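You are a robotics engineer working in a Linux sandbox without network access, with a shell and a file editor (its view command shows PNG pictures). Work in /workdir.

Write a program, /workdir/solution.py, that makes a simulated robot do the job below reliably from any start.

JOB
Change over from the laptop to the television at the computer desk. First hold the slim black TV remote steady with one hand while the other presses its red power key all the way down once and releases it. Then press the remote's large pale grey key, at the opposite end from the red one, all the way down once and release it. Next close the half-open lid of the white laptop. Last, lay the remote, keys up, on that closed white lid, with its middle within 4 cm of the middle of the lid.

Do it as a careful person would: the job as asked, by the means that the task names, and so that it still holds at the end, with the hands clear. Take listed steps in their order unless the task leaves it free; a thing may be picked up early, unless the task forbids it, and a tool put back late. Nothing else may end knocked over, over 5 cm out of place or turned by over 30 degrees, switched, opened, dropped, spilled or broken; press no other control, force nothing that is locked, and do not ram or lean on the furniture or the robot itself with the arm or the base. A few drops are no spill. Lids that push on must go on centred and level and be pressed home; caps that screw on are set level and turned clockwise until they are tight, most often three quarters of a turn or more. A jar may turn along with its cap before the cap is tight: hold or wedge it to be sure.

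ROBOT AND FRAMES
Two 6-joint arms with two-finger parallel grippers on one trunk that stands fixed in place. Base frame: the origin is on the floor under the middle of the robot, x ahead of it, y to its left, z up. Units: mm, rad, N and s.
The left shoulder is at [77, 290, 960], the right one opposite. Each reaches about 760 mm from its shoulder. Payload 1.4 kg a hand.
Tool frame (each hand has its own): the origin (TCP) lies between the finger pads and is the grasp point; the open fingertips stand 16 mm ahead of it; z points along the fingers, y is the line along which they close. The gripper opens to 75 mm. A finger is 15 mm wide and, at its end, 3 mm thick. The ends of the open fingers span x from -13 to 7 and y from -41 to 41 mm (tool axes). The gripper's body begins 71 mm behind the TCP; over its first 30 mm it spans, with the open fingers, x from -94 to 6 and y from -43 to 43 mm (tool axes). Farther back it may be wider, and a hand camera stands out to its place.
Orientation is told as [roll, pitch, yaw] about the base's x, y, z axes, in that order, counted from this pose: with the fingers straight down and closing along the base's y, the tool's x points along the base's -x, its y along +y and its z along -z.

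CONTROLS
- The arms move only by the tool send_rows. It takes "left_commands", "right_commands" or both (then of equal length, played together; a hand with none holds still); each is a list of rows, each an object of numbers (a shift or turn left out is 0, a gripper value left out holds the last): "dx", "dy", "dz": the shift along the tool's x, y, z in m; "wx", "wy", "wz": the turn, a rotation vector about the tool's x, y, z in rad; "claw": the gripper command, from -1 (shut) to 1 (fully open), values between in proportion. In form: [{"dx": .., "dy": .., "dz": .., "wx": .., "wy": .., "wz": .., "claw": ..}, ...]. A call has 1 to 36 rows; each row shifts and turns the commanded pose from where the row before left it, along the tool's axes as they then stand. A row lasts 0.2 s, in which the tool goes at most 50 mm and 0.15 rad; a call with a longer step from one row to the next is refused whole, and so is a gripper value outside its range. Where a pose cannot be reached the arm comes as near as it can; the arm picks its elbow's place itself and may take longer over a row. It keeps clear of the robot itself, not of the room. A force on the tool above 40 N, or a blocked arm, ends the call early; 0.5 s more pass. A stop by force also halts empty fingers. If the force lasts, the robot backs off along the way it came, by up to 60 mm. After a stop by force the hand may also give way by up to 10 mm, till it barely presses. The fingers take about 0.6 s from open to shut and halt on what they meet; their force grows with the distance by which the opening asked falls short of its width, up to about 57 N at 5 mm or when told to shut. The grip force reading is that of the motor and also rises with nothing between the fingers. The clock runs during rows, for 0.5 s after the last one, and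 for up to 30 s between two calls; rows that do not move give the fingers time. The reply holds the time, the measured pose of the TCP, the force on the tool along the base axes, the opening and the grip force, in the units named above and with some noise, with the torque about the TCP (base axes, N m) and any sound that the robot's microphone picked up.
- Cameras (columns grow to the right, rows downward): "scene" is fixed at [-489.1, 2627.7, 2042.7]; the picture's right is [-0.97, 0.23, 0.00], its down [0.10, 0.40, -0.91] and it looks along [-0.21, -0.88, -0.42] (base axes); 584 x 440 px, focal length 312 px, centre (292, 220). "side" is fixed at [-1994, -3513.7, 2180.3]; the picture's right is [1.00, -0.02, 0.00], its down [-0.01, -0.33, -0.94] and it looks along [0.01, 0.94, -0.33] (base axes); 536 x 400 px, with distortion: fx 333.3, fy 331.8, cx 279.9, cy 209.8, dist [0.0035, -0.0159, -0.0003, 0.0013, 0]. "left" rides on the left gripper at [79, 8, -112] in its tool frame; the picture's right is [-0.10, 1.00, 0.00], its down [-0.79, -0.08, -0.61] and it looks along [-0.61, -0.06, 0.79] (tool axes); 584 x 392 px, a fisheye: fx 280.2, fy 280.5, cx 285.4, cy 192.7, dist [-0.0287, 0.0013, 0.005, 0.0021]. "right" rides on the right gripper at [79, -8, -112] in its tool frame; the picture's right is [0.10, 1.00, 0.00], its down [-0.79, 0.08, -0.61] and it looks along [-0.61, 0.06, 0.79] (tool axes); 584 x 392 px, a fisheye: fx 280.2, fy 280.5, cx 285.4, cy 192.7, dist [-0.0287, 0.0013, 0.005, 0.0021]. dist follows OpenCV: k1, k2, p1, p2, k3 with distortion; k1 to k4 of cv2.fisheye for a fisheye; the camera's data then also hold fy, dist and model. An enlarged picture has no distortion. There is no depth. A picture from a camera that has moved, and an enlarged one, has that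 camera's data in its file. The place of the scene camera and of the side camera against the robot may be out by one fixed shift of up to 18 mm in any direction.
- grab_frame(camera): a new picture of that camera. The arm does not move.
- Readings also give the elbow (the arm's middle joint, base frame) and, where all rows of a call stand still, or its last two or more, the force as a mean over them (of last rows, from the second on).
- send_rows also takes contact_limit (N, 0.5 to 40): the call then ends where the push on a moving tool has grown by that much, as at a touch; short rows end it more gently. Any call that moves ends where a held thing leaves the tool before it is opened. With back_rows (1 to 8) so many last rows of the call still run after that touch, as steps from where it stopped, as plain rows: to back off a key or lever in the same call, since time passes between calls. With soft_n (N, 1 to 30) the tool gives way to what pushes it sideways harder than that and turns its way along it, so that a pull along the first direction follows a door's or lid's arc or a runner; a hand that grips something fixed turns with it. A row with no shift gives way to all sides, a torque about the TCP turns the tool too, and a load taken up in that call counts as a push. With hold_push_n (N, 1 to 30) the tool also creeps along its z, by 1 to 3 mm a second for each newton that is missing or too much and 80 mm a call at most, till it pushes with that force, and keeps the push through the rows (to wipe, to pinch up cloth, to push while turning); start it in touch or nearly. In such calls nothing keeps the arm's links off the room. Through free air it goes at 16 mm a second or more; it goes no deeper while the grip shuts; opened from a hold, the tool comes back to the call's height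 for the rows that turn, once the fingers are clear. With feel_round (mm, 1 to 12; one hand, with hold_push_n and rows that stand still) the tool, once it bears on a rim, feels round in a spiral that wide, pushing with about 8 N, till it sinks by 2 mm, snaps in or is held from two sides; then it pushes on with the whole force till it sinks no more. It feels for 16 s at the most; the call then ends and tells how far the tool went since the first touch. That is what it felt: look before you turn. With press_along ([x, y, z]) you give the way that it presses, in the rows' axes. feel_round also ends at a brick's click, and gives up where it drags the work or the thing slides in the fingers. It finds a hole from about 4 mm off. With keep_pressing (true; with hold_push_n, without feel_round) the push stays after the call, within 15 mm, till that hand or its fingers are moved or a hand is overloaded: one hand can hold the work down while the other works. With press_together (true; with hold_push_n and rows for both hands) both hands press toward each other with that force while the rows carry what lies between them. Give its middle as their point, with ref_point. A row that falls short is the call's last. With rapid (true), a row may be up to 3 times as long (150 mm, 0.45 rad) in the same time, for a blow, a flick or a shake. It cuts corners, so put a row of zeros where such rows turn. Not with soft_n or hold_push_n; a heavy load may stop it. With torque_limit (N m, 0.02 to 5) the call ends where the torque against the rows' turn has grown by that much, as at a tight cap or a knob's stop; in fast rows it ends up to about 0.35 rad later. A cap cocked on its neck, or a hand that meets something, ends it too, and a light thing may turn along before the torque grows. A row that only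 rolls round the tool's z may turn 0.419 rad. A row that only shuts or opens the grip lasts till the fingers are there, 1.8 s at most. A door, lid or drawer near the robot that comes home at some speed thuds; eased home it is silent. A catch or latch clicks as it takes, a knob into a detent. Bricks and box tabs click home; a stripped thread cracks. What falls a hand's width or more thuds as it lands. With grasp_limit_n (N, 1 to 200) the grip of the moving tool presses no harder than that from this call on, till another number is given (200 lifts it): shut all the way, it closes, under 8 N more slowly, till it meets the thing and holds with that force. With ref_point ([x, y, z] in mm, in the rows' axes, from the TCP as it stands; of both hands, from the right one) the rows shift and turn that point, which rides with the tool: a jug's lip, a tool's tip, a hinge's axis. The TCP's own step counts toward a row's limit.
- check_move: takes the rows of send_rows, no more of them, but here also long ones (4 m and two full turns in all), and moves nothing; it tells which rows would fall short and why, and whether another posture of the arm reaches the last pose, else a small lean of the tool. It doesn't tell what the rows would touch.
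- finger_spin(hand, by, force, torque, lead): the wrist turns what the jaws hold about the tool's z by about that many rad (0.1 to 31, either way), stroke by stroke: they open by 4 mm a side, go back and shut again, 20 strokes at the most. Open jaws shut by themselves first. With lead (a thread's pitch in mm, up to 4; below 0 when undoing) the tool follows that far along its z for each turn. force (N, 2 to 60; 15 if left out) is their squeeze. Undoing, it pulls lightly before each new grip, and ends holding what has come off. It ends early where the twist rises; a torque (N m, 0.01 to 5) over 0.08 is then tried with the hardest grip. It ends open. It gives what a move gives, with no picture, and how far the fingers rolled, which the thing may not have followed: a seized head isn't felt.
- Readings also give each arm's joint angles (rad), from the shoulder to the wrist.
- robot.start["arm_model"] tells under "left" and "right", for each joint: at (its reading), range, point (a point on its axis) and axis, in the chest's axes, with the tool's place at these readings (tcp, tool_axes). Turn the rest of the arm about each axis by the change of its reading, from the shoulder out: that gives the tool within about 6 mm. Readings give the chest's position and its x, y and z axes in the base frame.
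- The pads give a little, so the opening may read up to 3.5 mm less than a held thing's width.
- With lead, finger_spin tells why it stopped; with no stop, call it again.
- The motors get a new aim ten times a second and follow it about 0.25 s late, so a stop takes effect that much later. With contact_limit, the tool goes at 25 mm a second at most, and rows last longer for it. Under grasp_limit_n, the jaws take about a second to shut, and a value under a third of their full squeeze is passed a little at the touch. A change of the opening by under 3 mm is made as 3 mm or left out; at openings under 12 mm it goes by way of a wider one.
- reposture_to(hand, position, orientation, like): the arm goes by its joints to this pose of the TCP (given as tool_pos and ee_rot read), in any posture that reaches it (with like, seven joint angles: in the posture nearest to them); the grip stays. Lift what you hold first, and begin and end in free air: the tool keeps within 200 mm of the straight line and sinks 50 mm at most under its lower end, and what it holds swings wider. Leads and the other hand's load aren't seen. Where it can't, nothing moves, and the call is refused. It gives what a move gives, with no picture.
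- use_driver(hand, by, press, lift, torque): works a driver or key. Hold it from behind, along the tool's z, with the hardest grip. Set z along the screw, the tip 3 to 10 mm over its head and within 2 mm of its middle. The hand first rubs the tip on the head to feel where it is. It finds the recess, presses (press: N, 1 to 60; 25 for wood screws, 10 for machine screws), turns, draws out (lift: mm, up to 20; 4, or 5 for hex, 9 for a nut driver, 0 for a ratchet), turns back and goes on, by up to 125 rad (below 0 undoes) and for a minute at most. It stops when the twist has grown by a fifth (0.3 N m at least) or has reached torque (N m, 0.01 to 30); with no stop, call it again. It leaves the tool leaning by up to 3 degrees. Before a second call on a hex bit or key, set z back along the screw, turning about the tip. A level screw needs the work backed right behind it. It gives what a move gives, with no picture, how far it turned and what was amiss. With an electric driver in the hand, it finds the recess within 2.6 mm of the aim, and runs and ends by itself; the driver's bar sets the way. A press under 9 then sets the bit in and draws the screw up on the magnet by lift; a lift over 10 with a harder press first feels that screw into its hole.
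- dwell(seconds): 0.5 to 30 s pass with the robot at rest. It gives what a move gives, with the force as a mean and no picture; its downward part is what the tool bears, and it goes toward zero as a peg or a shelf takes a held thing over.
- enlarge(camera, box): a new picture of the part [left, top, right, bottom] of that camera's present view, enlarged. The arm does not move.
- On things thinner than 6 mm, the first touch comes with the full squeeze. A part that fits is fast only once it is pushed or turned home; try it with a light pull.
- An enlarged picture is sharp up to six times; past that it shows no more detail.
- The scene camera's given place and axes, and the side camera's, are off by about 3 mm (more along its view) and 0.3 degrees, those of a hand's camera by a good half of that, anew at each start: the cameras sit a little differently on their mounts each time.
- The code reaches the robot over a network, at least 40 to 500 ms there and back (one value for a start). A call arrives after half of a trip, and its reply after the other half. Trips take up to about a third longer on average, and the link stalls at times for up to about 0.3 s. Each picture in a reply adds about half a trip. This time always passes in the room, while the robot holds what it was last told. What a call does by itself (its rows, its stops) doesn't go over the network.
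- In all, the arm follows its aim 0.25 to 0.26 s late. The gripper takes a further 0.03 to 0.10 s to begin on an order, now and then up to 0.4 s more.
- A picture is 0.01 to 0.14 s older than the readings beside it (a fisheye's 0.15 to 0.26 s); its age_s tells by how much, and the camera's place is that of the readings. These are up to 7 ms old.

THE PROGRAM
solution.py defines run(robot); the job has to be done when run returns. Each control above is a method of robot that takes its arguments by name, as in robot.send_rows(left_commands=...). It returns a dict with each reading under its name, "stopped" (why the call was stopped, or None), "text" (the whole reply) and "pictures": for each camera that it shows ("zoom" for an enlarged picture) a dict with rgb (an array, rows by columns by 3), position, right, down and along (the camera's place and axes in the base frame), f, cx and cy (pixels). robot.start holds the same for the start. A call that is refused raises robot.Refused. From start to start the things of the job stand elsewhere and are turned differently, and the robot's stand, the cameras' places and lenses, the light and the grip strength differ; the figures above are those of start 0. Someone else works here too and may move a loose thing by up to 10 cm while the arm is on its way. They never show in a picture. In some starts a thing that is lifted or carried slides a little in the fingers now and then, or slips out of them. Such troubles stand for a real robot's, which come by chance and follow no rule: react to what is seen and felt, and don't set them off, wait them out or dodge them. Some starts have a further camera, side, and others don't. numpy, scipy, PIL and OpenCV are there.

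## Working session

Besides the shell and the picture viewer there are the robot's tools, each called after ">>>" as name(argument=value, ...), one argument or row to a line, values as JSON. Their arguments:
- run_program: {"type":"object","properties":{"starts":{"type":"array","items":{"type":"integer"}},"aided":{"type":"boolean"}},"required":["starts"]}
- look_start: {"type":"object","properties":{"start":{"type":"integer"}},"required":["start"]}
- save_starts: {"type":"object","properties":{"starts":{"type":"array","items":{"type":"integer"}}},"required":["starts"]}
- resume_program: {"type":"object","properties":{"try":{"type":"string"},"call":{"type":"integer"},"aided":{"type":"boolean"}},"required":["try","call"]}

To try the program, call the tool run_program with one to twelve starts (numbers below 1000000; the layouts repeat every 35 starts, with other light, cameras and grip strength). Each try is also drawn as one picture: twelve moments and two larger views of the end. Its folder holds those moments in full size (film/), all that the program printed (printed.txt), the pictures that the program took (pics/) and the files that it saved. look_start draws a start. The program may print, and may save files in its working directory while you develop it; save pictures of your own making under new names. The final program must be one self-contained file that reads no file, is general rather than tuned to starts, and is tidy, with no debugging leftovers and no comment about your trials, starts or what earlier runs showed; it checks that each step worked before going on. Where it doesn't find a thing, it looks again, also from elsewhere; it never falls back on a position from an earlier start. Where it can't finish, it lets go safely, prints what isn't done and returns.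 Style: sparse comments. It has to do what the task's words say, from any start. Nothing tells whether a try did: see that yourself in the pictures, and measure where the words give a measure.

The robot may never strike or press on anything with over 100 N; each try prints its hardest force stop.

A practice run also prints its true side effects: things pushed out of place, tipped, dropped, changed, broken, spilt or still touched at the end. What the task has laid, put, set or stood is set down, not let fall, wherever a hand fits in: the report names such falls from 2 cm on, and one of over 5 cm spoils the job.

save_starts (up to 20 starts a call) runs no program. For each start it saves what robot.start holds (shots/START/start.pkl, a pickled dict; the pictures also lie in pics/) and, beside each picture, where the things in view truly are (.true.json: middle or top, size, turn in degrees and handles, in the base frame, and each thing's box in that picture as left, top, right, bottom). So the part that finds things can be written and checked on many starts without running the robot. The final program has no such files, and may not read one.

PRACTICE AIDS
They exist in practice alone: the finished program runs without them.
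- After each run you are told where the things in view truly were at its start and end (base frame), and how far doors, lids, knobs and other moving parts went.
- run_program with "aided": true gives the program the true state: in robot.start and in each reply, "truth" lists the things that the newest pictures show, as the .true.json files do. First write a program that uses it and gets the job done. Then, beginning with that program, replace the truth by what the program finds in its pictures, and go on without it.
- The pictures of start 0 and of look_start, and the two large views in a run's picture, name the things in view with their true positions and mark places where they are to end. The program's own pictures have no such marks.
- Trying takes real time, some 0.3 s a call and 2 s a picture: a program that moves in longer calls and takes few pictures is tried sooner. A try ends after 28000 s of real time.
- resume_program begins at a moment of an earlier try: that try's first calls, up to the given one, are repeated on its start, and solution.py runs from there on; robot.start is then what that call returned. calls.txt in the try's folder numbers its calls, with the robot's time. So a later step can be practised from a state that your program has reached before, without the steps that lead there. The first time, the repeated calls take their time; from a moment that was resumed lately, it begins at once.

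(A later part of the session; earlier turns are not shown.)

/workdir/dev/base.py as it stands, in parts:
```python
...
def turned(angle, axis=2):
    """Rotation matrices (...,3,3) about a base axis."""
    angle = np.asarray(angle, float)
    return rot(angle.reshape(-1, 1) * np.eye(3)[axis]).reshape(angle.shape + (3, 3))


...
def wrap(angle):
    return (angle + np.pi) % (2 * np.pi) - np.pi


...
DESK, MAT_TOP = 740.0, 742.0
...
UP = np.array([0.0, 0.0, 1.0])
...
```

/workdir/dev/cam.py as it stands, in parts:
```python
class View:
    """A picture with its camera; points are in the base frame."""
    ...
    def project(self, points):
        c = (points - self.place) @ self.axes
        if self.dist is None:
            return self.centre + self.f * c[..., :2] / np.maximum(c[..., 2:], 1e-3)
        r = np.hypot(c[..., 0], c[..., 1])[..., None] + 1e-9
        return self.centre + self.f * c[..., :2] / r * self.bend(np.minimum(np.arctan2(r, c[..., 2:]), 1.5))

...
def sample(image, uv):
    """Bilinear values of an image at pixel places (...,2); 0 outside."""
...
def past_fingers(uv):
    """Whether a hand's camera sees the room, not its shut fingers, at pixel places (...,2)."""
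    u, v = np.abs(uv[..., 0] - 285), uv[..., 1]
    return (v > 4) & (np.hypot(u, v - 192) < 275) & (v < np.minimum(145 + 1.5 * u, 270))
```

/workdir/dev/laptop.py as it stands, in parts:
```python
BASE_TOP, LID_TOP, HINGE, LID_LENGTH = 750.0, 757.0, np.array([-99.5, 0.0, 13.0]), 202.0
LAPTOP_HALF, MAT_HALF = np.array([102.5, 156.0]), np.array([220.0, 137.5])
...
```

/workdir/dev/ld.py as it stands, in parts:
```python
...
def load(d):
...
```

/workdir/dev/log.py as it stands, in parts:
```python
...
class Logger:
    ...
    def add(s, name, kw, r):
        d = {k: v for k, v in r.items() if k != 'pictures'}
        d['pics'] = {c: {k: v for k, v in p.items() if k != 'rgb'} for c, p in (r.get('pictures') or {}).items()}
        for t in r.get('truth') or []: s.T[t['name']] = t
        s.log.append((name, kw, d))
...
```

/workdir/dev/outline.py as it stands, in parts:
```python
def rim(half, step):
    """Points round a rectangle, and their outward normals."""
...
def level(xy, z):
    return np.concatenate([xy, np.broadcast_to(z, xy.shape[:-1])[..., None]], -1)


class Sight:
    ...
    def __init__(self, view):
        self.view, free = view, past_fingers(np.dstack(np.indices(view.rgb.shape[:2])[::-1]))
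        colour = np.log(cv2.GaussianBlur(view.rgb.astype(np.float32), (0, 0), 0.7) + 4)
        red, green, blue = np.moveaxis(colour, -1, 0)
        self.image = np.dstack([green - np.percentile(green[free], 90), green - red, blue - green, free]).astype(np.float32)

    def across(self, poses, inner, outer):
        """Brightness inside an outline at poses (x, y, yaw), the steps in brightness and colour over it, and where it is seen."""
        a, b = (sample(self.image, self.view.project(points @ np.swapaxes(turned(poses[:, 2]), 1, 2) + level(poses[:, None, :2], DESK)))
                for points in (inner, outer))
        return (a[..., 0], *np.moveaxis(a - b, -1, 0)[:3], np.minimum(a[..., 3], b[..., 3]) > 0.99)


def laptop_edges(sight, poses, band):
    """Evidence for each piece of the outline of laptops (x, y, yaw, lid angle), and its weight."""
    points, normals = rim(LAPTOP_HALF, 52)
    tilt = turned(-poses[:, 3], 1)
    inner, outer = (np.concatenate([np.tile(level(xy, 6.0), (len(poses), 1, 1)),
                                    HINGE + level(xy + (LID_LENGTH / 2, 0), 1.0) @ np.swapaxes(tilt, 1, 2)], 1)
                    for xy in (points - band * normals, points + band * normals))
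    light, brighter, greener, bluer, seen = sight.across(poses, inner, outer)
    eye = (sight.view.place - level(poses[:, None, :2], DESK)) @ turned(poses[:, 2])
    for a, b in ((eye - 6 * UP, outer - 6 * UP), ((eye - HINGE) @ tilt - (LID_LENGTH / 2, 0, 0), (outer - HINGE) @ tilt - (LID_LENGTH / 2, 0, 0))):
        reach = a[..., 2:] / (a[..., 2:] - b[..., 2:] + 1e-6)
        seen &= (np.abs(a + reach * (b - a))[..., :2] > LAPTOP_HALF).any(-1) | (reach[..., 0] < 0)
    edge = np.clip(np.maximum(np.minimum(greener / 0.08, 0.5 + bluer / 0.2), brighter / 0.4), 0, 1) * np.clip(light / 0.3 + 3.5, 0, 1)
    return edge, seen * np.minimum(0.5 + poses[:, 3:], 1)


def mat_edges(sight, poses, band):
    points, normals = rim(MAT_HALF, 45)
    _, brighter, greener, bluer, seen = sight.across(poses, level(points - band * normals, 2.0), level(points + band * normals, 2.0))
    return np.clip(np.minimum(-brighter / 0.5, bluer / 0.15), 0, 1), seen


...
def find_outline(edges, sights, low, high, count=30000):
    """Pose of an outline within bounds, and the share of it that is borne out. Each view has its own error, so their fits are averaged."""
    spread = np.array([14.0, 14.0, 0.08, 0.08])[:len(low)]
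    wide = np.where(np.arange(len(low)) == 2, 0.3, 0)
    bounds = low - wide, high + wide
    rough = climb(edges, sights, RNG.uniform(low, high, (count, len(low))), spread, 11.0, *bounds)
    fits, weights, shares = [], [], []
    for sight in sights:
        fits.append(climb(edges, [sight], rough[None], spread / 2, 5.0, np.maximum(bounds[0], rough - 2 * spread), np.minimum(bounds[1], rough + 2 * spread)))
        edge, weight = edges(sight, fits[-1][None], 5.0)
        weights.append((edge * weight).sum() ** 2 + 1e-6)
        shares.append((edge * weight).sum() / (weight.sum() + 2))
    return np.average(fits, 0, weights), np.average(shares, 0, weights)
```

```bash
cd /workdir && cat dev/remote.py dev/rig.py dev/log.py build.sh
```

```text
# The remote's frame: origin in the middle of its top face, x from the red key to the grey one, z up.
RED_KEY, GREY_KEY = np.array([-56.0, 0.0, 3.2]), np.array([55.0, 0.0, 3.2])
SMALL_KEYS = np.array([(12.0 * i - 1.2, 11.0 * j, 0.0) for i in range(-3, 4) for j in (-1, 0, 1)])
GRAIN = 0.5
KEY_PATCH = np.meshgrid(*[np.arange(-10, 11, dtype=np.float32) * GRAIN] * 2)


def redness(rgb):
    r, g, b = np.moveaxis(rgb.astype(np.float32), -1, 0)
    return (r - g - 1.2 * np.abs(g - b)) / (r + 15.0)


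def key_spots(view, z):
    """Pairs (key, place on the plane z) for patches like the red or the grey key, the likeliest first."""
    grey = view.rgb.mean(-1).astype(np.float32)
    wide = 2 * int(np.clip(12 * view.f[0] / abs(view.place[2] - z), 4, 60)) + 1
    around = cv2.morphologyEx(cv2.GaussianBlur(grey, (0, 0), 1), cv2.MORPH_OPEN, np.ones((wide, wide), np.uint8))
    pale = (grey > 1.6 * around + 25) & (view.rgb.min(-1) > 0.6 * view.rgb.max(-1))
    ring = np.array([(math.cos(a), math.sin(a), 0) for a in np.arange(0, 6.28, 0.4)]) * 13.0
    spots = []
    for key, mask, bias in ((RED_KEY, redness(view.rgb) > 0.27, 0.0), (GREY_KEY, pale, 0.25)):
        n, labels, stats, centres = cv2.connectedComponentsWithStats(mask.astype(np.uint8))
        for i in np.flatnonzero(stats[:, 4] > 3)[1:]:
            p, px, py = view.on_plane(centres[i] + np.array([[0, 0], [1, 0], [0, 1]]), z)
            area = stats[i, 4] * np.linalg.norm(np.cross(px - p, py - p))
            if 25 < area < 650 and view.rays(centres[i])[2] < -0.2 and stats[i, 4] > 0.3 * stats[i, 2] * stats[i, 3]:
                dim = np.percentile(sample(grey, view.project(p + ring)), 60) / view.rgb[labels == i][:, 0].mean()
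                spots.append((dim + bias + 0.2 * abs(math.log(area / 130)), key, p))
    return [(key, p) for cost, key, p in sorted(spots, key=lambda s: s[0]) if cost < 0.95 or key is RED_KEY]


def plane_picture(view, image, origin, axes, half):
    x, y = np.meshgrid(*(np.arange(-h, h + 1e-6, GRAIN) for h in half))
    return sample(image, view.project(origin + np.stack([x, y], -1) @ axes[:, :2].T))


def disc_likeness(flat):
    r = np.hypot(*KEY_PATCH)
    dot = np.clip(3.7 - r, 0, 1) - 0.3 * np.exp(-(r - 3.9) ** 2)
    flat = cv2.GaussianBlur(flat, (0, 0), 0.8) + 1e-3 * (np.indices(flat.shape).sum(0) % 2).astype(np.float32)
    return cv2.matchTemplate(cv2.copyMakeBorder(flat, *[10] * 4, cv2.BORDER_REPLICATE), dot, cv2.TM_CCOEFF_NORMED)


def ring_likeness(flat):
    """In glare and in shade the small keys show by their outlines alone."""
    x, y = KEY_PATCH
    r = np.hypot(x, y) + 1e-3
    ring = np.exp(-(r - 3.4) ** 2)
    flat = cv2.GaussianBlur(flat, (0, 0), 0.8)
    gx, gy = cv2.Sobel(flat, -1, 1, 0), cv2.Sobel(flat, -1, 0, 1)
    size = np.hypot(gx, gy) + 1e-6
    radial = (cv2.filter2D((gx ** 2 - gy ** 2) / size, -1, ring * (x ** 2 - y ** 2) / r ** 2)
              + cv2.filter2D(2 * gx * gy / size, -1, ring * 2 * x * y / r ** 2))
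    return radial / cv2.filter2D(size + 0.02, -1, (r < 5) * (0.75 * ring + 0.15))


def solve_pose(view, model, pixels, origin, axes, z):
    def pose(v):
        return origin + v[:3], rot(v[3:] / 100) @ axes

    def misfit(v):
        p, R = pose(v)
        scale = np.linalg.norm(p - view.place) / view.f[0]
        err = (view.project(p + model @ R.T) - pixels).ravel() * scale / 0.15
        return np.r_[err, R[:2, 2] / 0.08, (p[2] - z) / 30.0]

    fit = least_squares(misfit, np.zeros(6), loss='soft_l1', max_nfev=40)
    return (*pose(fit.x), np.linalg.norm(fit.fun[:-3].reshape(-1, 2), axis=1) * 0.15)


def fit_remote(view, anchor, spot, z, likeness):
    """Worth, origin and axes of a fit to the small keys, searched for around a large key; None if they are not there."""
    light = np.log(view.rgb.mean(-1) + 4.0).astype(np.float32)
    like = np.clip(likeness(plane_picture(view, light, spot, np.eye(3), (125, 125))), 0, 0.75)
    like = cv2.dilate(like, np.ones((3, 3), np.uint8))
    az, stretch, shear, dx, dy = np.float32(grid(np.radians(np.arange(0, 360, 1.5)), np.arange(0.8, 1.26, 0.025),
                                                 (-0.12, 0, 0.12), (-2.0, 0, 2.0), (-2.0, 0, 2.0)))[..., None]
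    rel = (SMALL_KEYS - anchor).astype(np.float32)
    a, b = stretch * rel[:, 0] + shear * rel[:, 1] + dx, np.sqrt(stretch) * rel[:, 1] + dy
    xy = np.stack([a * np.cos(az) - b * np.sin(az), a * np.sin(az) + b * np.cos(az)], -1)
    best = sample(like, (xy + 125) / GRAIN).sum(-1).argmax()
    axes = turned(az[best, 0])
    pixels = view.project(spot + np.c_[xy[best], np.zeros(len(rel))])
    origin, axes, _ = solve_pose(view, SMALL_KEYS, pixels, spot - axes @ anchor, axes, z)
    for reach in (8, 5, 4):
        top = origin + axes[:, 2] * SMALL_KEYS[0, 2]
        like = likeness(plane_picture(view, light, top, axes, (50, 25)))
        model, found = [], []
        for key in SMALL_KEYS:
            i, j = np.round((key[:2] + (50, 25)) / GRAIN).astype(int) - reach
            patch = like[j:j + 2 * reach + 1, i:i + 2 * reach + 1]
            v, u = np.unravel_index(patch.argmax(), patch.shape)
            if patch[v, u] > 0.45 and 0 < min(u, v) and max(u, v) < 2 * reach:
                lines = patch[v, u - 1:u + 2], patch[v - 1:v + 2, u]
                peak = np.array([i + u, j + v]) + [0.5 * (w[0] - w[2]) / (w[0] - 2 * w[1] + w[2] - 1e-9) for w in lines]
                model.append(key)
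                found.append(top + axes[:, :2] @ (peak * GRAIN - (50, 25)))
        if len(model) < 9:
            return None
        origin, axes, miss = solve_pose(view, np.array(model), view.project(np.array(found)), origin, axes, z)
    to_key = origin + axes @ anchor - view.place
    off_spot = np.linalg.norm(np.cross(to_key, unit(spot - view.place)))
    beside = np.abs(np.array(model)[miss < 0.6, 0] - anchor[0]) < 25
    if len(beside) < 9 or (anchor is GREY_KEY and beside.sum() < 2) or off_spot > 4.5 or axes[2, 2] < 0.93 or abs(origin[2] - z) > 60:
        return None
    return len(beside) - 8 * np.sqrt((miss ** 2).mean()), origin, axes


def remote_pose(view, z):
    """Origin and axes of the remote in a close view, or None."""
    for key, spot in key_spots(view, z + 2)[:4]:
        fits = [fit for likeness in (disc_likeness, ring_likeness) if (fit := fit_remote(view, key, spot, z, likeness))]
        if fits:
            return max(fits, key=lambda fit: fit[0])[1:]
    return None


class Unfinished(Exception):
    pass


def joints(hand, p, R):
    return arm_ik(hand, p, R)[0]


def other(hand):
    return 'left' if hand == 'right' else 'right'


def find_route(start, goal, room_at, scale, detours):
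    """Four way points from start to goal with room all along; less of it will do near the two ends."""
    ends = room_at(np.array([start, goal]))
    t = np.linspace(0, 1, 13)[1:, None]

    def spare(routes):
        states = (routes[:, :-1, None] + t * np.diff(routes, axis=1)[:, :, None]).reshape(len(routes), -1, len(start))
        away = [np.linalg.norm((states - state) * scale, axis=-1) for state in (start, goal)]
        need = [np.minimum(end + far, max(end, 0) + 0.1 * far) - 4 for end, far in zip(ends, away)]
        return (room_at(states) - np.minimum(np.minimum(*need), 35.0)).min(-1)

    best = np.linspace(start, goal, 4)
    room = spare(best[None])[0]
    for trial in range(14):
        if room >= 0:
            break
        via = detours(start + np.sort(RNG.uniform(0, 1, (40, 2, 1)), axis=1) * (goal - start), trial)
        routes = np.concatenate([np.tile(start, (40, 1, 1)), via, np.tile(goal, (40, 1, 1))], 1)
        rooms = spare(routes)
        i = np.argmax(np.minimum(rooms, 0) * 50 - np.linalg.norm(np.diff(routes, axis=1) * scale, axis=-1).sum(1))
        if rooms[i] > room:
            best, room = routes[i], rooms[i]
    steps = [2 + int(np.linalg.norm((b - a) * scale) / 22) for a, b in zip(best[:-1], best[1:])]
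    path = np.concatenate([np.linspace(a, b, n)[1:] for a, b, n in zip(best[:-1], best[1:], steps)])
    least = np.minimum(ends[0] + 0.15 * np.linalg.norm((path - start) * scale, axis=-1), 12) - 7
    return path if room > -20 and (room_at(path) > least).all() else None


class Rig:
    """Both arms, moved in true coordinates: the read joints plus offsets learnt from looks at the remote."""

    def __init__(self, robot):
        self.robot, self.reading, self.clicks, self.daring = robot, robot.start, 0, 0
        self.state = np.zeros(15)
        self.cover = np.diag(np.r_[np.tile(OFFSET_SPREAD, 2), 1e3, 1e3, 3.0] ** 2)
        self.slack = {hand: np.zeros(6) for hand in SIDE}
        self.sag = {hand: np.zeros(6) for hand in SIDE}
        self.boxes = {'desk': upright_box((0, 0, 0), (2e3, 2e3, MAT_TOP))}
        self.lens = {}
        for hand in SIDE:
            p, R = arm_fk(hand, self.read_joints(hand))
            self.lens[hand] = View(robot.start['pictures'][hand]).moved(-R.T @ p, R.T)

    def offsets(self, hand):
        return self.state[:6] if hand == 'left' else self.state[6:12]

    def read_joints(self, hand):
        return joints(hand, np.array(self.reading[hand + '_tool_pos']), rpy_matrix(self.reading[hand + '_ee_rot']))

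    def pose(self, hand):
        return arm_fk(hand, self.read_joints(hand) + self.offsets(hand))

    def tip(self, hand):
        p, R = self.pose(hand)
        return p + R @ TIP

    def gap(self, hand):
        return self.reading[hand + '_finger_gap']

    def send(self, hand, rows, **options):
        for i in range(0, len(rows), 36):
            self.reading = self.robot.send_rows(**{hand + '_commands': rows[i:i + 36]}, **options)
            self.clicks += sum(line.count('click') for line in self.reading['text'].split('\n') if line.startswith('heard'))
            if self.reading['stopped'] or 'out of reach' in self.reading['text']:
                self.slack[hand] = np.zeros(6)
                return False
        return True

    def follow(self, hand, path, free=True):
        """Runs through true joint angles. Each joint's aim leads by its play and by a sag learnt from free moves."""
        start = now = self.read_joints(hand)
        aim, lead, moved, rows = now + self.slack[hand], self.slack[hand], False, []
        for q in np.atleast_2d(path) - self.offsets(hand):
            moving = np.abs(q - now) > 0.15 * PLAY
            play = PLAY * np.sign(q - now) * np.minimum(0.45 + np.abs(q - start) / 0.014, 1)
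            lead, now, moved = np.where(moving, self.sag[hand] + play, lead), np.where(moving, q, now), moved | moving
            rows += rows_between(*arm_fk(hand, aim), *arm_fk(hand, now + lead), 45.0)
            aim = now + lead
        if not self.send(hand, rows + [{}]):
            return False
        self.slack[hand] = aim - self.read_joints(hand)
        if free:
            self.sag[hand] += 0.6 * np.clip(now - self.read_joints(hand), -0.02, 0.02) * moved
        self.robot.note('follow', hand=hand, q0=start, q1=self.read_joints(hand), aim=aim, lead=lead, want=now, free=free)
        return True

    def nudge(self, hand, *steps, pace=5.0):
        """Moves the aim alone, without a stop; a step is a shift and a growth (N) of the fingertips' downward push."""
        q = self.read_joints(hand)
        (p, R), (P, A) = arm_fk(hand, q), arm_fk(hand, q + 1e-5 * np.eye(6))
        give = -(P + A @ TIP - p - R @ TIP)[:, 2] / 1e-2 / STIFFNESS
        aim, rows = q + self.slack[hand], []
        for shift, push in steps:
            p, R = arm_fk(hand, aim)
            aim = joints(hand, p + shift, R) + push * give
            rows += rows_between(p, R, *arm_fk(hand, aim), pace, min(pace / 250, 0.14))
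        if self.send(hand, rows + [{}]):
            self.slack[hand] = aim - self.read_joints(hand)

    def glide(self, hand, p, R, step=15.0, free=True):
        """Straight toward a pose, by step mm a row."""
        p0, R0 = self.pose(hand)
        w = rotvec(R0.T @ R)
        n = max(1, math.ceil(np.linalg.norm(p - p0) / step), math.ceil(np.linalg.norm(w) / 0.08))
        t = np.arange(1, n + 1)[:, None] / n
        return self.follow(hand, joints(hand, p0 + t * (p - p0), R0 @ rot(t * w)), free)

    def move(self, hand, p, R, within=3.0, step=15.0):
        """Straight to a pose, with corrections; gives the distance that is left."""
        for _ in range(4):
            done = self.glide(hand, p, R, step)
            miss = np.linalg.norm(self.pose(hand)[0] - p)
            if miss < within or miss > 15 or not done:
                break
        return miss

    def rise(self, hand, by):
        p, R = self.pose(hand)
        heights = [h for h in np.linspace(by, 0, 5) if arm_balls(hand, p + h * UP, R, 0)[2] > 0.02]
        self.glide(hand, p + max(heights, default=by / 2) * UP, R, free=False)

    def margin(self, hand, p, R, gap):
        """How far (rad) the arm at tool poses is from its limits and from the robot's body; below 0 where it cannot go."""
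        centres, radii, margin = arm_balls(hand, *arm_fk(hand, joints(hand, p, R) - self.offsets(hand)), gap)
        for box, spared in BODY:
            apart = box_distance(centres[..., :-spared, :], box) - radii[:-spared]
            margin = np.minimum(margin, (apart.min(-1) - 4) / 200)
        return np.minimum(margin, arm_balls(hand, p, R, gap)[2])

    def room(self, hand, p, R, gap, touch=(), skip=(), partner=True):
        """Free room (mm) round the arm at tool poses; the fingertips may meet the things named in touch."""
        centres, radii, _ = arm_balls(hand, p, R, gap)
        room = np.inf
        for name in self.boxes.keys() - set(skip):
            apart = box_distance(centres, self.boxes[name]) - radii
            if name in touch:
                apart[..., :4], apart[..., 4:18] = np.inf, apart[..., 4:18] * 2.5
            room = np.minimum(room, apart.min(-1) + self.daring)
        if partner:
            theirs, their_radii, _ = arm_balls(other(hand), *self.pose(other(hand)), self.gap(other(hand)))
            apart = cdist(centres.reshape(-1, 3), theirs) - their_radii
            room = np.minimum(room, (apart.min(-1).reshape(centres.shape[:-1]) - radii).min(-1))
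        return room

    def clearance(self, hand, p, R, gap, **options):
        """The free room, counted as less where the arm is near its limits."""
        margin = self.margin(hand, p, R, gap)
        ease = np.where(margin > 0, 10 + 250 * margin, np.maximum(1000 * margin, -100))
        return np.minimum(self.room(hand, p, R, gap, **options), ease)

    def travel(self, hand, p, R):
        """To a pose through free air, round the known things; False if it did not get there."""
        high, gap = joints(hand, *REST[hand]), self.gap(hand)

        def detours(via, trial):
            via = via + RNG.uniform(0, 1, (len(via), 2, 1)) * (high - via) + RNG.normal(0, 0.03 * trial, via.shape)
            return np.clip(via, LOW + 0.1, HIGH - 0.1)

        def room_at(q):
            poses = arm_fk(hand, q)
            return np.minimum(self.room(hand, *poses, gap), 35 + 1000 * (self.margin(hand, *poses, gap) - least))

        for _ in range(3):
            first, last = self.margin(hand, *self.pose(hand), gap), self.margin(hand, p, R, gap)
            least = min(first, last, 0.03)
            path = find_route(self.read_joints(hand) + self.offsets(hand), joints(hand, p, R), room_at, LEVER, detours)
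            if path is None or last < -0.01:
                return False
            if self.follow(hand, path):
                return np.linalg.norm(self.pose(hand)[0] - p) < 35
            if self.reading['stopped']:
                self.rise(hand, 30)
        return False

    def fingers(self, hand, gap, **options):
        self.send(hand, [{'claw': float(np.clip(gap / 37.5 - 1, -1, 1))}, {}, {}], **options)
        return self.gap(hand)

    def placed(self, hand, pic):
        """The view of a picture just taken, with its camera where it truly is."""
        (p0, R0), (p1, R1) = arm_fk(hand, self.read_joints(hand)), self.pose(hand)
        view = View(pic).moved(p1 - R1 @ R0.T @ p0, R1 @ R0.T)
        self.robot.note('view', hand=hand, place=view.place, axes=view.axes, state=self.state.copy(), gap=self.gap(hand))
        return view

    def look(self, hand):
        return self.placed(hand, self.robot.grab_frame(camera=hand)['pictures'][hand])

    def zoom(self, hand, points):
        """An enlarged view of the given places."""
        view = self.lens[hand].moved(*self.pose(hand))
        height, width = view.rgb.shape[:2]
        uv = np.clip(view.project(np.asarray(points)), 0, (width, height))
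        half = int(np.clip(np.ptp(uv, axis=0).max() / 2, 45, 130))
        u, v = np.clip((uv.min(0) + uv.max(0)) / 2, half, (width - half, height - half)).astype(int).tolist()
        return self.placed(hand, self.robot.enlarge(camera=hand, box=[u - half, v - half, u + half, v + half])['pictures']['zoom'])

    def expect_remote(self, origin, axes):
        self.state[12:] = origin[0], origin[1], heading(axes)
        self.cover[12:, :] = self.cover[:, 12:] = 0
        self.cover[12:, 12:] = np.diag([300.0 ** 2, 300.0 ** 2, 1.0])

    def learn(self, hand, view, origin, axes, top):
        """Kalman step on the joint offsets and on the place of the remote, which lies level at a known height."""
        q = self.read_joints(hand) + self.offsets(hand)
        p, R = arm_fk(hand, q)
        P, A = arm_fk(hand, q + 1e-5 * np.eye(6))
        spin = rotvec(A @ R.T) / 1e-5
        H = np.zeros((6, 15))
        H[:, slice(0, 6) if hand == 'left' else slice(6, 12)] = -np.r_[((P - p) / 1e-5 + np.cross(spin, origin - p)).T, spin.T]
        H[0, 12] = H[1, 13] = H[5, 14] = 1
        sight = view.place - origin
        slant = 0.006 + 0.002 / max(np.hypot(*unit(sight)[:2]), 0.15)
        shift = 1.2 + np.linalg.norm(sight) / 250
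        noise = np.diag(np.array([shift, shift, shift, slant, slant, 0.006]) ** 2)
        for _ in range(2):
            miss = np.r_[origin - np.r_[self.state[12:14], top], rotvec(axes @ turned(-self.state[14]))]
            S = H @ self.cover @ H.T + noise
            if miss @ np.linalg.solve(S, miss) < 30 and abs(miss[5]) < 0.3:
                self.state += self.cover @ H.T @ np.linalg.solve(S, miss)
                self.cover -= self.cover @ H.T @ np.linalg.solve(S, H @ self.cover)
                break
            self.expect_remote(origin, axes)
        p1, R1 = self.pose(hand)
        return p1 + R1 @ R.T @ (origin - p), R1 @ R.T @ axes

import pickle as _pk
class Logger:
    def __init__(s, robot):
        s.r = robot; s.Refused = robot.Refused; s.start = robot.start; s.log = []; s.T = {}
        s.add('start', {}, robot.start)
    def add(s, name, kw, r):
        d = {k: v for k, v in r.items() if k != 'pictures'}
        d['pics'] = {c: {k: v for k, v in p.items() if k != 'rgb'} for c, p in (r.get('pictures') or {}).items()}
        for t in r.get('truth') or []: s.T[t['name']] = t
        s.log.append((name, kw, d))
    def truths(s): return list(s.T.values())
    def note(s, tag, **kw):
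        s.log.append(('note', tag, kw))
    def __getattr__(s, name):
        f = getattr(s.r, name)
        def g(**kw):
            r = f(**kw); s.add(name, kw, r); return r
        return g
    def save(s):
        _pk.dump(s.log, open('log.pkl', 'wb'))
_run = run
def run(robot):
    lg = Logger(robot)
    try:
        _run(lg)
    finally:
        lg.save()
cd /workdir/dev; cat base.py cam.py remote.py laptop.py outline.py rig.py job.py "$@" log.py > ../solution.py
```

```bash
cd /workdir && cat tmp/le.sh; ls -t tmp/*.py | head -20; cat tmp/lapshow.py; cat tmp/lapeval.py 2>/dev/null
```

```text
cd /workdir; export OMP_NUM_THREADS=1; python3 tmp/lapeval.py $1 0 & python3 tmp/lapeval.py $1 1; wait
python3 - <<'E'
import pickle,numpy as np
R=sum((pickle.load(open('/workdir/tmp/le%d.pkl'%i,'rb')) for i in (0,1)),[]);A=np.array([r[:6] for r in R])
print(len(R),'err med %.1f p90 %.1f max %.1f | yaw p90 %.1f max %.1f | share min %.0f p10 %.0f med %.0f'%(*np.percentile(A[:,2],(50,90,100)),*np.percentile(A[:,3],(90,100)),*np.percentile(A[:,4],(0,10,50))))
for r in sorted(R,key=lambda r:r[0]-r[1])[:9]: print('  near %.1f far %.1f err %.0f yaw %.0f share %.0f angle %.0f %s'%r)
E
tmp/lapeval.py
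tmp/lapcol.py
tmp/lapset.py
tmp/lapshow.py
tmp/np.py
tmp/sweep.py
tmp/disp.py
tmp/lag.py
tmp/r91.py
tmp/r86.py
tmp/t.py
tmp/t2.py
tmp/t6.py
tmp/t5.py
tmp/t4.py
tmp/t3.py
tmp/t1.py
tmp/a.py
tmp/c.py
tmp/b.py
import sys,pickle,glob,os
for _f in ('base','cam','remote','laptop','outline','layouts','ld'): exec(open(f'/workdir/dev/{_f}.py').read())
from PIL import Image
np.set_printoptions(precision=2,suppress=True,linewidth=200)
def fits(run):
    """(call, pose, share, [View, View]) for each laptop fit"""
    d='/workdir/runs/'+run;L=load(d);n=0;V=[];out=[];pic=None
    for name,kw,r in L:
        if name=='note':
            if kw=='view' and pic is not None: V.append((pic,r));pic=None
            if kw=='shape' and r['name']=='laptop':
                vs=[]
                for p,v in V[-2:]:
                    w=View(dict(p,rgb=np.array(Image.open(d+'/pics/'+os.path.basename(p['file'])).convert('RGB'))));w.place,w.axes=v['place'],v['axes'];vs.append(w)
                out.append((n,r['pose'],r['share'],vs))
            continue
        n+=name!='start'
        pic=r['pics'][kw['camera']] if name=='grab_frame' else None
    return out
def true_pose(s):
    T=truth(s);l=T['white laptop'];f=np.array(l['centre'])-T['white laptop lid']['pivot'];return np.r_[l['centre'][:2],math.atan2(f[1],f[0]),0.78]
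def draw(v,poses,k=2):
    im=cv2.resize(v.rgb,None,fx=k,fy=k,interpolation=cv2.INTER_CUBIC)
    for pose,col in poses:
        lap=Laptop(*pose);pts,_=rim(LAPTOP_HALF,14)
        for P in (lap.centre+level(pts,6.0)@lap.axes.T,lap.on_lid(pts[:,0]+101,pts[:,1],lap.angle,-3)):
            for u in v.project(P): cv2.circle(im,tuple(((u+.5)*k).astype(int).tolist()),1,col,-1)
    return im
if __name__=='__main__':
    n,pose,share,vs=fits(sys.argv[1])[int(sys.argv[2])];t=true_pose(int(sys.argv[1].split('start')[1]));print(pose,t)
    rows=[np.concatenate([draw(v,P)[:520,130:1040] for v in vs],1) for P in ([],[(pose,(255,0,0)),(t,(0,255,0))])]
    Image.fromarray(np.concatenate(rows)).save('/workdir/tmp/m.png')
import time
exec(open('/workdir/tmp/lapshow.py').read().split("if __name__")[0])
D=pickle.load(open('/workdir/tmp/lapset.pkl','rb'))
def mk(d):
    v=View.__new__(View);v.__dict__.update(d);return v
if os.environ.get('OUT'): exec(open(os.environ['OUT']).read())
mode,part=sys.argv[1],int(sys.argv[2]);seen=set();res=[]
def worth(S,p,band=11.): return sum(((e-.3)*w).sum() for e,w in (laptop_edges(s,p[None],band) for s in S))
sel=[]
for d in D:
    key=d['run'].split('start')[1],d['true'][3]
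    if key in seen and d['run']!='031_start103' or (d['true'][3]>0)!=(mode=='open'): continue
    seen.add(key);sel.append(d)
for d in sel[part::2]:
    S=[Sight(mk(v)) for v in d['views']];t=d['true'];a=(0,0) if t[3]==0 else (.72,.88) if t[3]>.7 else (.3,1.2)
    low,high=np.array([300,-250,-np.pi,a[0]]),np.array([760,420,np.pi,a[1]])
    if t[3]==0: low[:3],high[:3]=t[:3]-(130,130,.6),t[:3]+(130,130,.6)
    pose,share=find_outline(laptop_edges,S,low,high)
    sp=np.array([14,14,.08,.08]);near=climb(laptop_edges,S,t[None],sp,11.,np.r_[t[:3]-(30,30,.2),a[0]],np.r_[t[:3]+(30,30,.2),a[1]])
    low[2],high[2]=t[2]+.5,t[2]+(2*np.pi if t[3] else np.pi)-.5
    far=climb(laptop_edges,S,RNG.uniform(low,high,(15000,4)),sp,11.,low,high)
    res.append((worth(S,near),worth(S,far),np.linalg.norm((pose-t)[:2]),np.degrees(abs(wrap(pose[2]-t[2]))),share*100,np.degrees(pose[3]-t[3]),d['run'][4:]+'/%d'%d['k']))
pickle.dump(res,open('/workdir/tmp/le%d.pkl'%part,'wb'))
```

```bash
cd /workdir && cat > tmp/o1.py <<'E'
PCT=float(os.environ.get('PCT',9));G0=float(os.environ.get('G0',0.05));G1=float(os.environ.get('G1',0.12));PEN=float(os.environ.get('PEN',0));EDGEON=float(os.environ.get('EDGEON',0))
class Sight:
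    def __init__(self, view):
        self.view, free = view, past_fingers(np.dstack(np.indices(view.rgb.shape[:2])[::-1]))
        colour = np.log(cv2.GaussianBlur(view.rgb.astype(np.float32), (0, 0), 0.7) + 4)
        red, green, blue = np.moveaxis(colour, -1, 0)
        light = green - np.percentile(green[free], 90)
        self.wood = np.percentile((blue - red)[free & (light > -1)], PCT)
        self.image = np.dstack([light, green - red, blue - green, free]).astype(np.float32)

    def across(self, poses, inner, outer):
        a, b = (sample(self.image, self.view.project(points @ np.swapaxes(turned(poses[:, 2]), 1, 2) + level(poses[:, None, :2], DESK)))
                for points in (inner, outer))
        return (a[..., 0], a[..., 1] + a[..., 2] - self.wood, *np.moveaxis(a - b, -1, 0)[:3], np.minimum(a[..., 3], b[..., 3]) > 0.99)

def laptop_edges(sight, poses, band):
    points, normals = rim(LAPTOP_HALF, 52)
    tilt = turned(-poses[:, 3], 1)
    inner, outer = (np.concatenate([np.tile(level(xy, 6.0), (len(poses), 1, 1)),
                                    HINGE + level(xy + (LID_LENGTH / 2, 0), 1.0) @ np.swapaxes(tilt, 1, 2)], 1)
                    for xy in (points - band * normals, points + band * normals))
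    light, pale, brighter, greener, bluer, seen = sight.across(poses, inner, outer)
    eye = (sight.view.place - level(poses[:, None, :2], DESK)) @ turned(poses[:, 2])
    for a, b in ((eye - 6 * UP, outer - 6 * UP), ((eye - HINGE) @ tilt - (LID_LENGTH / 2, 0, 0), (outer - HINGE) @ tilt - (LID_LENGTH / 2, 0, 0))):
        reach = a[..., 2:] / (a[..., 2:] - b[..., 2:] + 1e-6)
        seen &= (np.abs(a + reach * (b - a))[..., :2] > LAPTOP_HALF).any(-1) | (reach[..., 0] < 0)
    edge = np.clip(np.maximum(np.minimum(greener / 0.08, 0.5 + bluer / 0.2), brighter / 0.4), 0, 1) * np.clip(light / 0.3 + 3.5, 0, 1)
    white = np.clip((pale - G0) / G1, 0, 1)
    edge = edge * white - PEN * (1 - white)
    w = seen * np.minimum(0.5 + poses[:, 3:], 1)
    if EDGEON:
        facing = np.abs(a[..., 2]) / np.linalg.norm(a, axis=-1)
        w[:, len(points):] *= np.clip(facing / EDGEON, 0, 1)
    return edge, w
E
OUT=tmp/o1.py bash tmp/le.sh open; echo PEN; OUT=tmp/o1.py PEN=0.3 bash tmp/le.sh open; echo EDGEON;  OUT=tmp/o1.py EDGEON=0.25 bash tmp/le.sh open
```

```text
54 err med 7.9 p90 13.3 max 15.0 | yaw p90 1.8 max 3.1 | share min 62 p10 69 med 82
  near 28.1 far 22.8 err 9 yaw 1 share 67 angle -1 start103/0
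  near 29.7 far 22.2 err 15 yaw 1 share 66 angle -2 start103/1
  near 32.3 far 23.9 err 15 yaw 0 share 70 angle -2 start96/0
  near 31.3 far 22.7 err 13 yaw 1 share 72 angle 2 start68/0
  near 33.3 far 24.1 err 6 yaw 2 share 79 angle -1 start44/0
  near 33.1 far 23.6 err 8 yaw 0 share 82 angle 2 start79/0
  near 33.0 far 23.2 err 15 yaw 1 share 76 angle -1 start27/0
  near 33.7 far 23.8 err 13 yaw 0 share 64 angle -2 start103/3
  near 33.9 far 23.9 err 3 yaw 1 share 75 angle 1 start70/0
PEN
54 err med 7.6 p90 12.6 max 15.3 | yaw p90 2.0 max 3.1 | share min 63 p10 69 med 82
  near 28.3 far 21.0 err 9 yaw 1 share 67 angle -1 start103/0
  near 32.2 far 22.6 err 14 yaw 0 share 70 angle -2 start96/0
  near 31.1 far 21.5 err 13 yaw 1 share 72 angle 2 start68/0
  near 29.5 far 19.7 err 14 yaw 1 share 66 angle -2 start103/1
  near 32.2 far 21.5 err 11 yaw 0 share 63 angle 2 start103/3
  near 33.0 far 22.1 err 14 yaw 1 share 76 angle -1 start27/0
  near 33.0 far 21.7 err 6 yaw 2 share 83 angle 1 start44/0
  near 33.2 far 21.7 err 10 yaw 0 share 64 angle 3 start103/2
  near 35.8 far 24.2 err 3 yaw 1 share 80 angle 0 start75/0
EDGEON
54 err med 8.4 p90 12.7 max 15.4 | yaw p90 1.8 max 3.3 | share min 70 p10 75 med 85
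  near 24.6 far 22.4 err 11 yaw 1 share 85 angle 2 start101/0
  near 28.0 far 23.8 err 13 yaw 0 share 71 angle -2 start96/0
  near 27.2 far 22.8 err 11 yaw 2 share 83 angle -1 start103/0
  near 26.1 far 21.6 err 13 yaw 2 share 82 angle -0 start99/0
  near 24.9 far 20.4 err 11 yaw 0 share 79 angle -1 start89/0
  near 27.4 far 22.7 err 12 yaw 1 share 86 angle -0 start68/0
  near 28.6 far 23.9 err 4 yaw 1 share 83 angle -1 start70/0
  near 29.1 far 23.6 err 5 yaw 0 share 87 angle 2 start79/0
  near 31.3 far 25.6 err 7 yaw 1 share 82 angle 1 start75/0
```

```bash
cd /workdir && echo PEN.6; OUT=tmp/o1.py PEN=0.6 bash tmp/le.sh open; echo shut0; bash tmp/le.sh shut; echo shut .3;  OUT=tmp/o1.py PEN=0.3 bash tmp/le.sh shut; echo shut .6;  OUT=tmp/o1.py PEN=0.6 bash tmp/le.sh shut
```

```text
PEN.6
54 err med 7.2 p90 13.3 max 15.0 | yaw p90 1.9 max 2.8 | share min 66 p10 69 med 83
  near 28.3 far 19.5 err 9 yaw 1 share 66 angle -1 start103/0
  near 29.2 far 18.4 err 14 yaw 1 share 66 angle -2 start103/1
  near 32.2 far 21.3 err 14 yaw 0 share 70 angle -2 start96/0
  near 31.3 far 20.0 err 13 yaw 1 share 72 angle 2 start68/0
  near 33.0 far 21.1 err 14 yaw 1 share 76 angle -1 start27/0
  near 31.7 far 19.2 err 13 yaw 0 share 69 angle 11 start103/2
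  near 35.8 far 22.9 err 3 yaw 1 share 80 angle 1 start75/0
  near 33.0 far 19.6 err 7 yaw 2 share 83 angle 0 start44/0
  near 32.3 far 18.8 err 12 yaw 0 share 67 angle 11 start103/3
shut0
40 err med 10.3 p90 20.7 max 24.6 | yaw p90 2.3 max 3.7 | share min 80 p10 84 med 88
  near 23.0 far 15.4 err 3 yaw 1 share 83 angle 0 start92/2
  near 24.0 far 13.7 err 9 yaw 1 share 84 angle 0 start121/2
  near 21.4 far 10.0 err 5 yaw 0 share 82 angle 0 start90/2
  near 27.3 far 15.9 err 10 yaw 0 share 88 angle 0 start94/2
  near 22.0 far 10.3 err 9 yaw 0 share 82 angle 0 start84/2
  near 25.9 far 13.5 err 14 yaw 1 share 88 angle 0 start108/2
  near 26.5 far 14.1 err 7 yaw 1 share 88 angle 0 start71/2
  near 27.4 far 14.7 err 5 yaw 0 share 85 angle 0 start80/2
  near 28.0 far 14.9 err 5 yaw 0 share 89 angle 0 start89/2
shut .3
40 err med 10.1 p90 20.3 max 24.1 | yaw p90 2.5 max 3.4 | share min 81 p10 84 med 88
  near 23.0 far 10.3 err 3 yaw 1 share 83 angle 0 start92/2
  near 22.0 far 7.9 err 8 yaw 0 share 82 angle 0 start84/2
  near 26.5 far 11.0 err 7 yaw 1 share 88 angle 0 start71/2
  near 25.0 far 8.3 err 4 yaw 0 share 81 angle 0 start36/2
  near 24.0 far 7.1 err 9 yaw 1 share 84 angle 0 start121/2
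  near 21.4 far 4.2 err 5 yaw 1 share 82 angle 0 start90/2
  near 25.5 far 7.9 err 24 yaw 2 share 87 angle 0 start117/2
  near 25.3 far 7.7 err 6 yaw 1 share 86 angle 0 start49/2
  near 26.6 far 8.7 err 13 yaw 0 share 89 angle 0 start77/2
shut .6
40 err med 10.9 p90 20.6 max 24.7 | yaw p90 2.2 max 3.6 | share min 81 p10 84 med 88
  near 23.0 far 9.5 err 3 yaw 1 share 83 angle 0 start92/2
  near 22.0 far 6.8 err 8 yaw 0 share 82 angle 0 start84/2
  near 26.5 far 9.6 err 7 yaw 1 share 88 angle 0 start71/2
  near 25.0 far 7.1 err 4 yaw 0 share 81 angle 0 start36/2
  near 25.5 far 7.6 err 25 yaw 2 share 87 angle 0 start117/2
  near 24.0 far 6.0 err 9 yaw 1 share 84 angle 0 start121/2
  near 25.9 far 7.3 err 15 yaw 1 share 88 angle 0 start108/2
  near 26.6 far 8.0 err 13 yaw 0 share 89 angle 0 start77/2
  near 21.4 far 2.5 err 6 yaw 0 share 82 angle 0 start90/2
```

```bash
cd /workdir && mkdir -p dev_old/dev_031 && cp dev/*.py dev_old/dev_031/ && python3 - <<'E'
import re
p='/workdir/dev/outline.py';s=open(p).read()
s=s.replace('''        self.image = np.dstack([green - np.percentile(green[free], 90), green - red, blue - green, free]).astype(np.float32)
''','''        light = green - np.percentile(green[free], 90)
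        self.image = np.dstack([light, green - red, blue - green, free]).astype(np.float32)
        self.wood = np.min(np.percentile((blue - red)[free & (light > -1)], (9, 90)) + (0.05, -0.2))
''')
s=s.replace('''"""Brightness inside an outline at poses (x, y, yaw), the steps in brightness and colour over it, and where it is seen."""''',
 '''"""For outlines at poses (x, y, yaw): brightness and whiteness inside, the steps over them, and where they are seen."""''')
s=s.replace('''        return (a[..., 0], *np.moveaxis(a - b, -1, 0)[:3], np.minimum(a[..., 3], b[..., 3]) > 0.99)
''','''        white = np.clip((a[..., 1] + a[..., 2] - self.wood) / 0.12, 0, 1)
        return (a[..., 0], white, *np.moveaxis(a - b, -1, 0)[:3], np.minimum(a[..., 3], b[..., 3]) > 0.99)
''')
s=s.replace("    light, brighter, greener, bluer, seen = sight.across(poses, inner, outer)","    light, white, brighter, greener, bluer, seen = sight.across(poses, inner, outer)")
s=s.replace("    return edge, seen * np.minimum(0.5 + poses[:, 3:], 1)","    return (edge + 0.5) * white - 0.5, seen * np.minimum(0.5 + poses[:, 3:], 1)")
s=s.replace("    _, brighter, greener, bluer, seen = sight.across(poses, level(","    _, _, brighter, _, bluer, seen = sight.across(poses, level(")
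s=s.replace("weights.append((edge * weight).sum() ** 2 + 1e-6)","weights.append(max((edge * weight).sum(), 1e-3) ** 2)")
open(p,'w').write(s)
E
bash tmp/le.sh open; cat > tmp/ajar.py <<'E'
exec(open('/workdir/tmp/lapshow.py').read().split("if __name__")[0])
D=pickle.load(open('/workdir/tmp/lapset.pkl','rb'))
def mk(d):
    v=View.__new__(View);v.__dict__.update(d);return v
seen=set();part=int(sys.argv[1]);A0=float(sys.argv[2]);n=0
for d in D:
    key=d['run'].split('start')[1],d['true'][3]
    if key in seen: continue
    seen.add(key);n+=1
    if n%2!=part: continue
    S=[Sight(mk(v)) for v in d['views']];t=d['true']
    pose,share=find_outline(laptop_edges,S,np.array([300,-250,-np.pi,A0]),np.array([760,420,np.pi,1.2]))
    print('%s true %.2f fit %.2f err %.0f yaw %.0f share %.0f'%(d['run'],t[3],pose[3],np.linalg.norm((pose-t)[:2]),np.degrees(abs(wrap(pose[2]-t[2]))),share*100))
E
export OMP_NUM_THREADS=1; (python3 tmp/ajar.py 0 0.1 > tmp/a0.txt & python3 tmp/ajar.py 1 0.1 > tmp/a1.txt; wait); cat tmp/a0.txt tmp/a1.txt | grep "true 0.00" | awk '{print $5,$7,$9,$11}' | tr '\n' ';'; echo;  cat tmp/a0.txt tmp/a1.txt | grep -v "true 0.00" | awk '{print $5,$7,$9,$11}' | tr '\n' ';'
```

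```text
54 err med 7.9 p90 13.0 max 15.1 | yaw p90 1.9 max 3.2 | share min 62 p10 69 med 82
  near 28.0 far 19.8 err 9 yaw 1 share 67 angle -1 start103/0
  near 32.2 far 21.7 err 14 yaw 0 share 70 angle -2 start96/0
  near 31.2 far 20.7 err 12 yaw 0 share 72 angle 2 start68/0
  near 29.5 far 18.6 err 14 yaw 1 share 66 angle -2 start103/1
  near 33.0 far 21.4 err 14 yaw 1 share 76 angle -1 start27/0
  near 32.3 far 20.0 err 13 yaw 0 share 69 angle 11 start103/2
  near 32.3 far 19.7 err 12 yaw 0 share 67 angle 11 start103/3
  near 33.0 far 20.3 err 7 yaw 2 share 83 angle 1 start44/0
  near 35.8 far 23.1 err 4 yaw 1 share 80 angle 0 start75/0
0.56 5 0 65;0.61 14 0 58;0.48 8 179 71;0.48 10 1 70;0.49 7 179 63;0.46 28 177 68;0.51 11 178 65;0.53 6 180 54;0.52 6 0 73;0.57 6 180 68;0.58 9 1 64;0.55 13 179 61;0.62 25 2 66;0.49 4 0 63;0.48 8 0 65;0.32 7 0 77;0.45 14 179 58;0.47 7 1 69;0.47 8 180 75;0.48 9 179 67;0.48 15 2 69;0.45 27 2 69;0.54 23 4 66;0.54 7 1 59;0.34 8 1 68;0.45 11 1 68;0.52 17 2 72;0.54 5 0 75;0.65 19 2 66;0.48 13 179 59;0.90 16 178 70;0.74 18 3 69;1.11 8 0 66;0.55 6 1 67;0.54 19 3 67;0.36 7 0 56;0.25 17 180 71;0.40 13 1 70;0.47 8 0 79;0.44 22 1 67;
0.81 6 2 93;0.79 4 0 93;0.76 7 1 91;0.79 3 1 75;0.80 8 2 75;0.79 9 3 93;0.75 13 2 88;0.80 3 0 81;0.79 1 1 85;0.78 13 0 83;0.79 11 1 89;0.81 7 0 79;0.79 3 1 80;0.78 5 1 77;0.79 4 1 82;0.78 4 1 90;0.78 10 1 85;0.72 13 0 69;0.78 6 0 81;0.79 8 1 84;0.79 6 2 83;0.76 2 1 87;0.52 12 0 66;0.79 6 1 91;0.76 14 1 76;0.77 10 1 93;0.78 10 2 86;0.79 12 3 93;0.78 4 1 93;0.78 4 1 93;0.76 5 0 82;0.84 5 1 93;0.82 7 0 78;0.78 6 1 88;0.80 5 2 76;0.77 7 0 81;0.81 15 0 77;0.78 10 0 77;0.83 4 1 93;0.82 11 1 81;0.83 9 0 92;0.56 11 1 63;0.76 11 1 93;0.79 9 1 86;0.77 4 0 91;0.79 7 2 79;0.66 2 0 55;0.75 14 0 70;0.80 4 1 68;0.63 12 1 70;
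```

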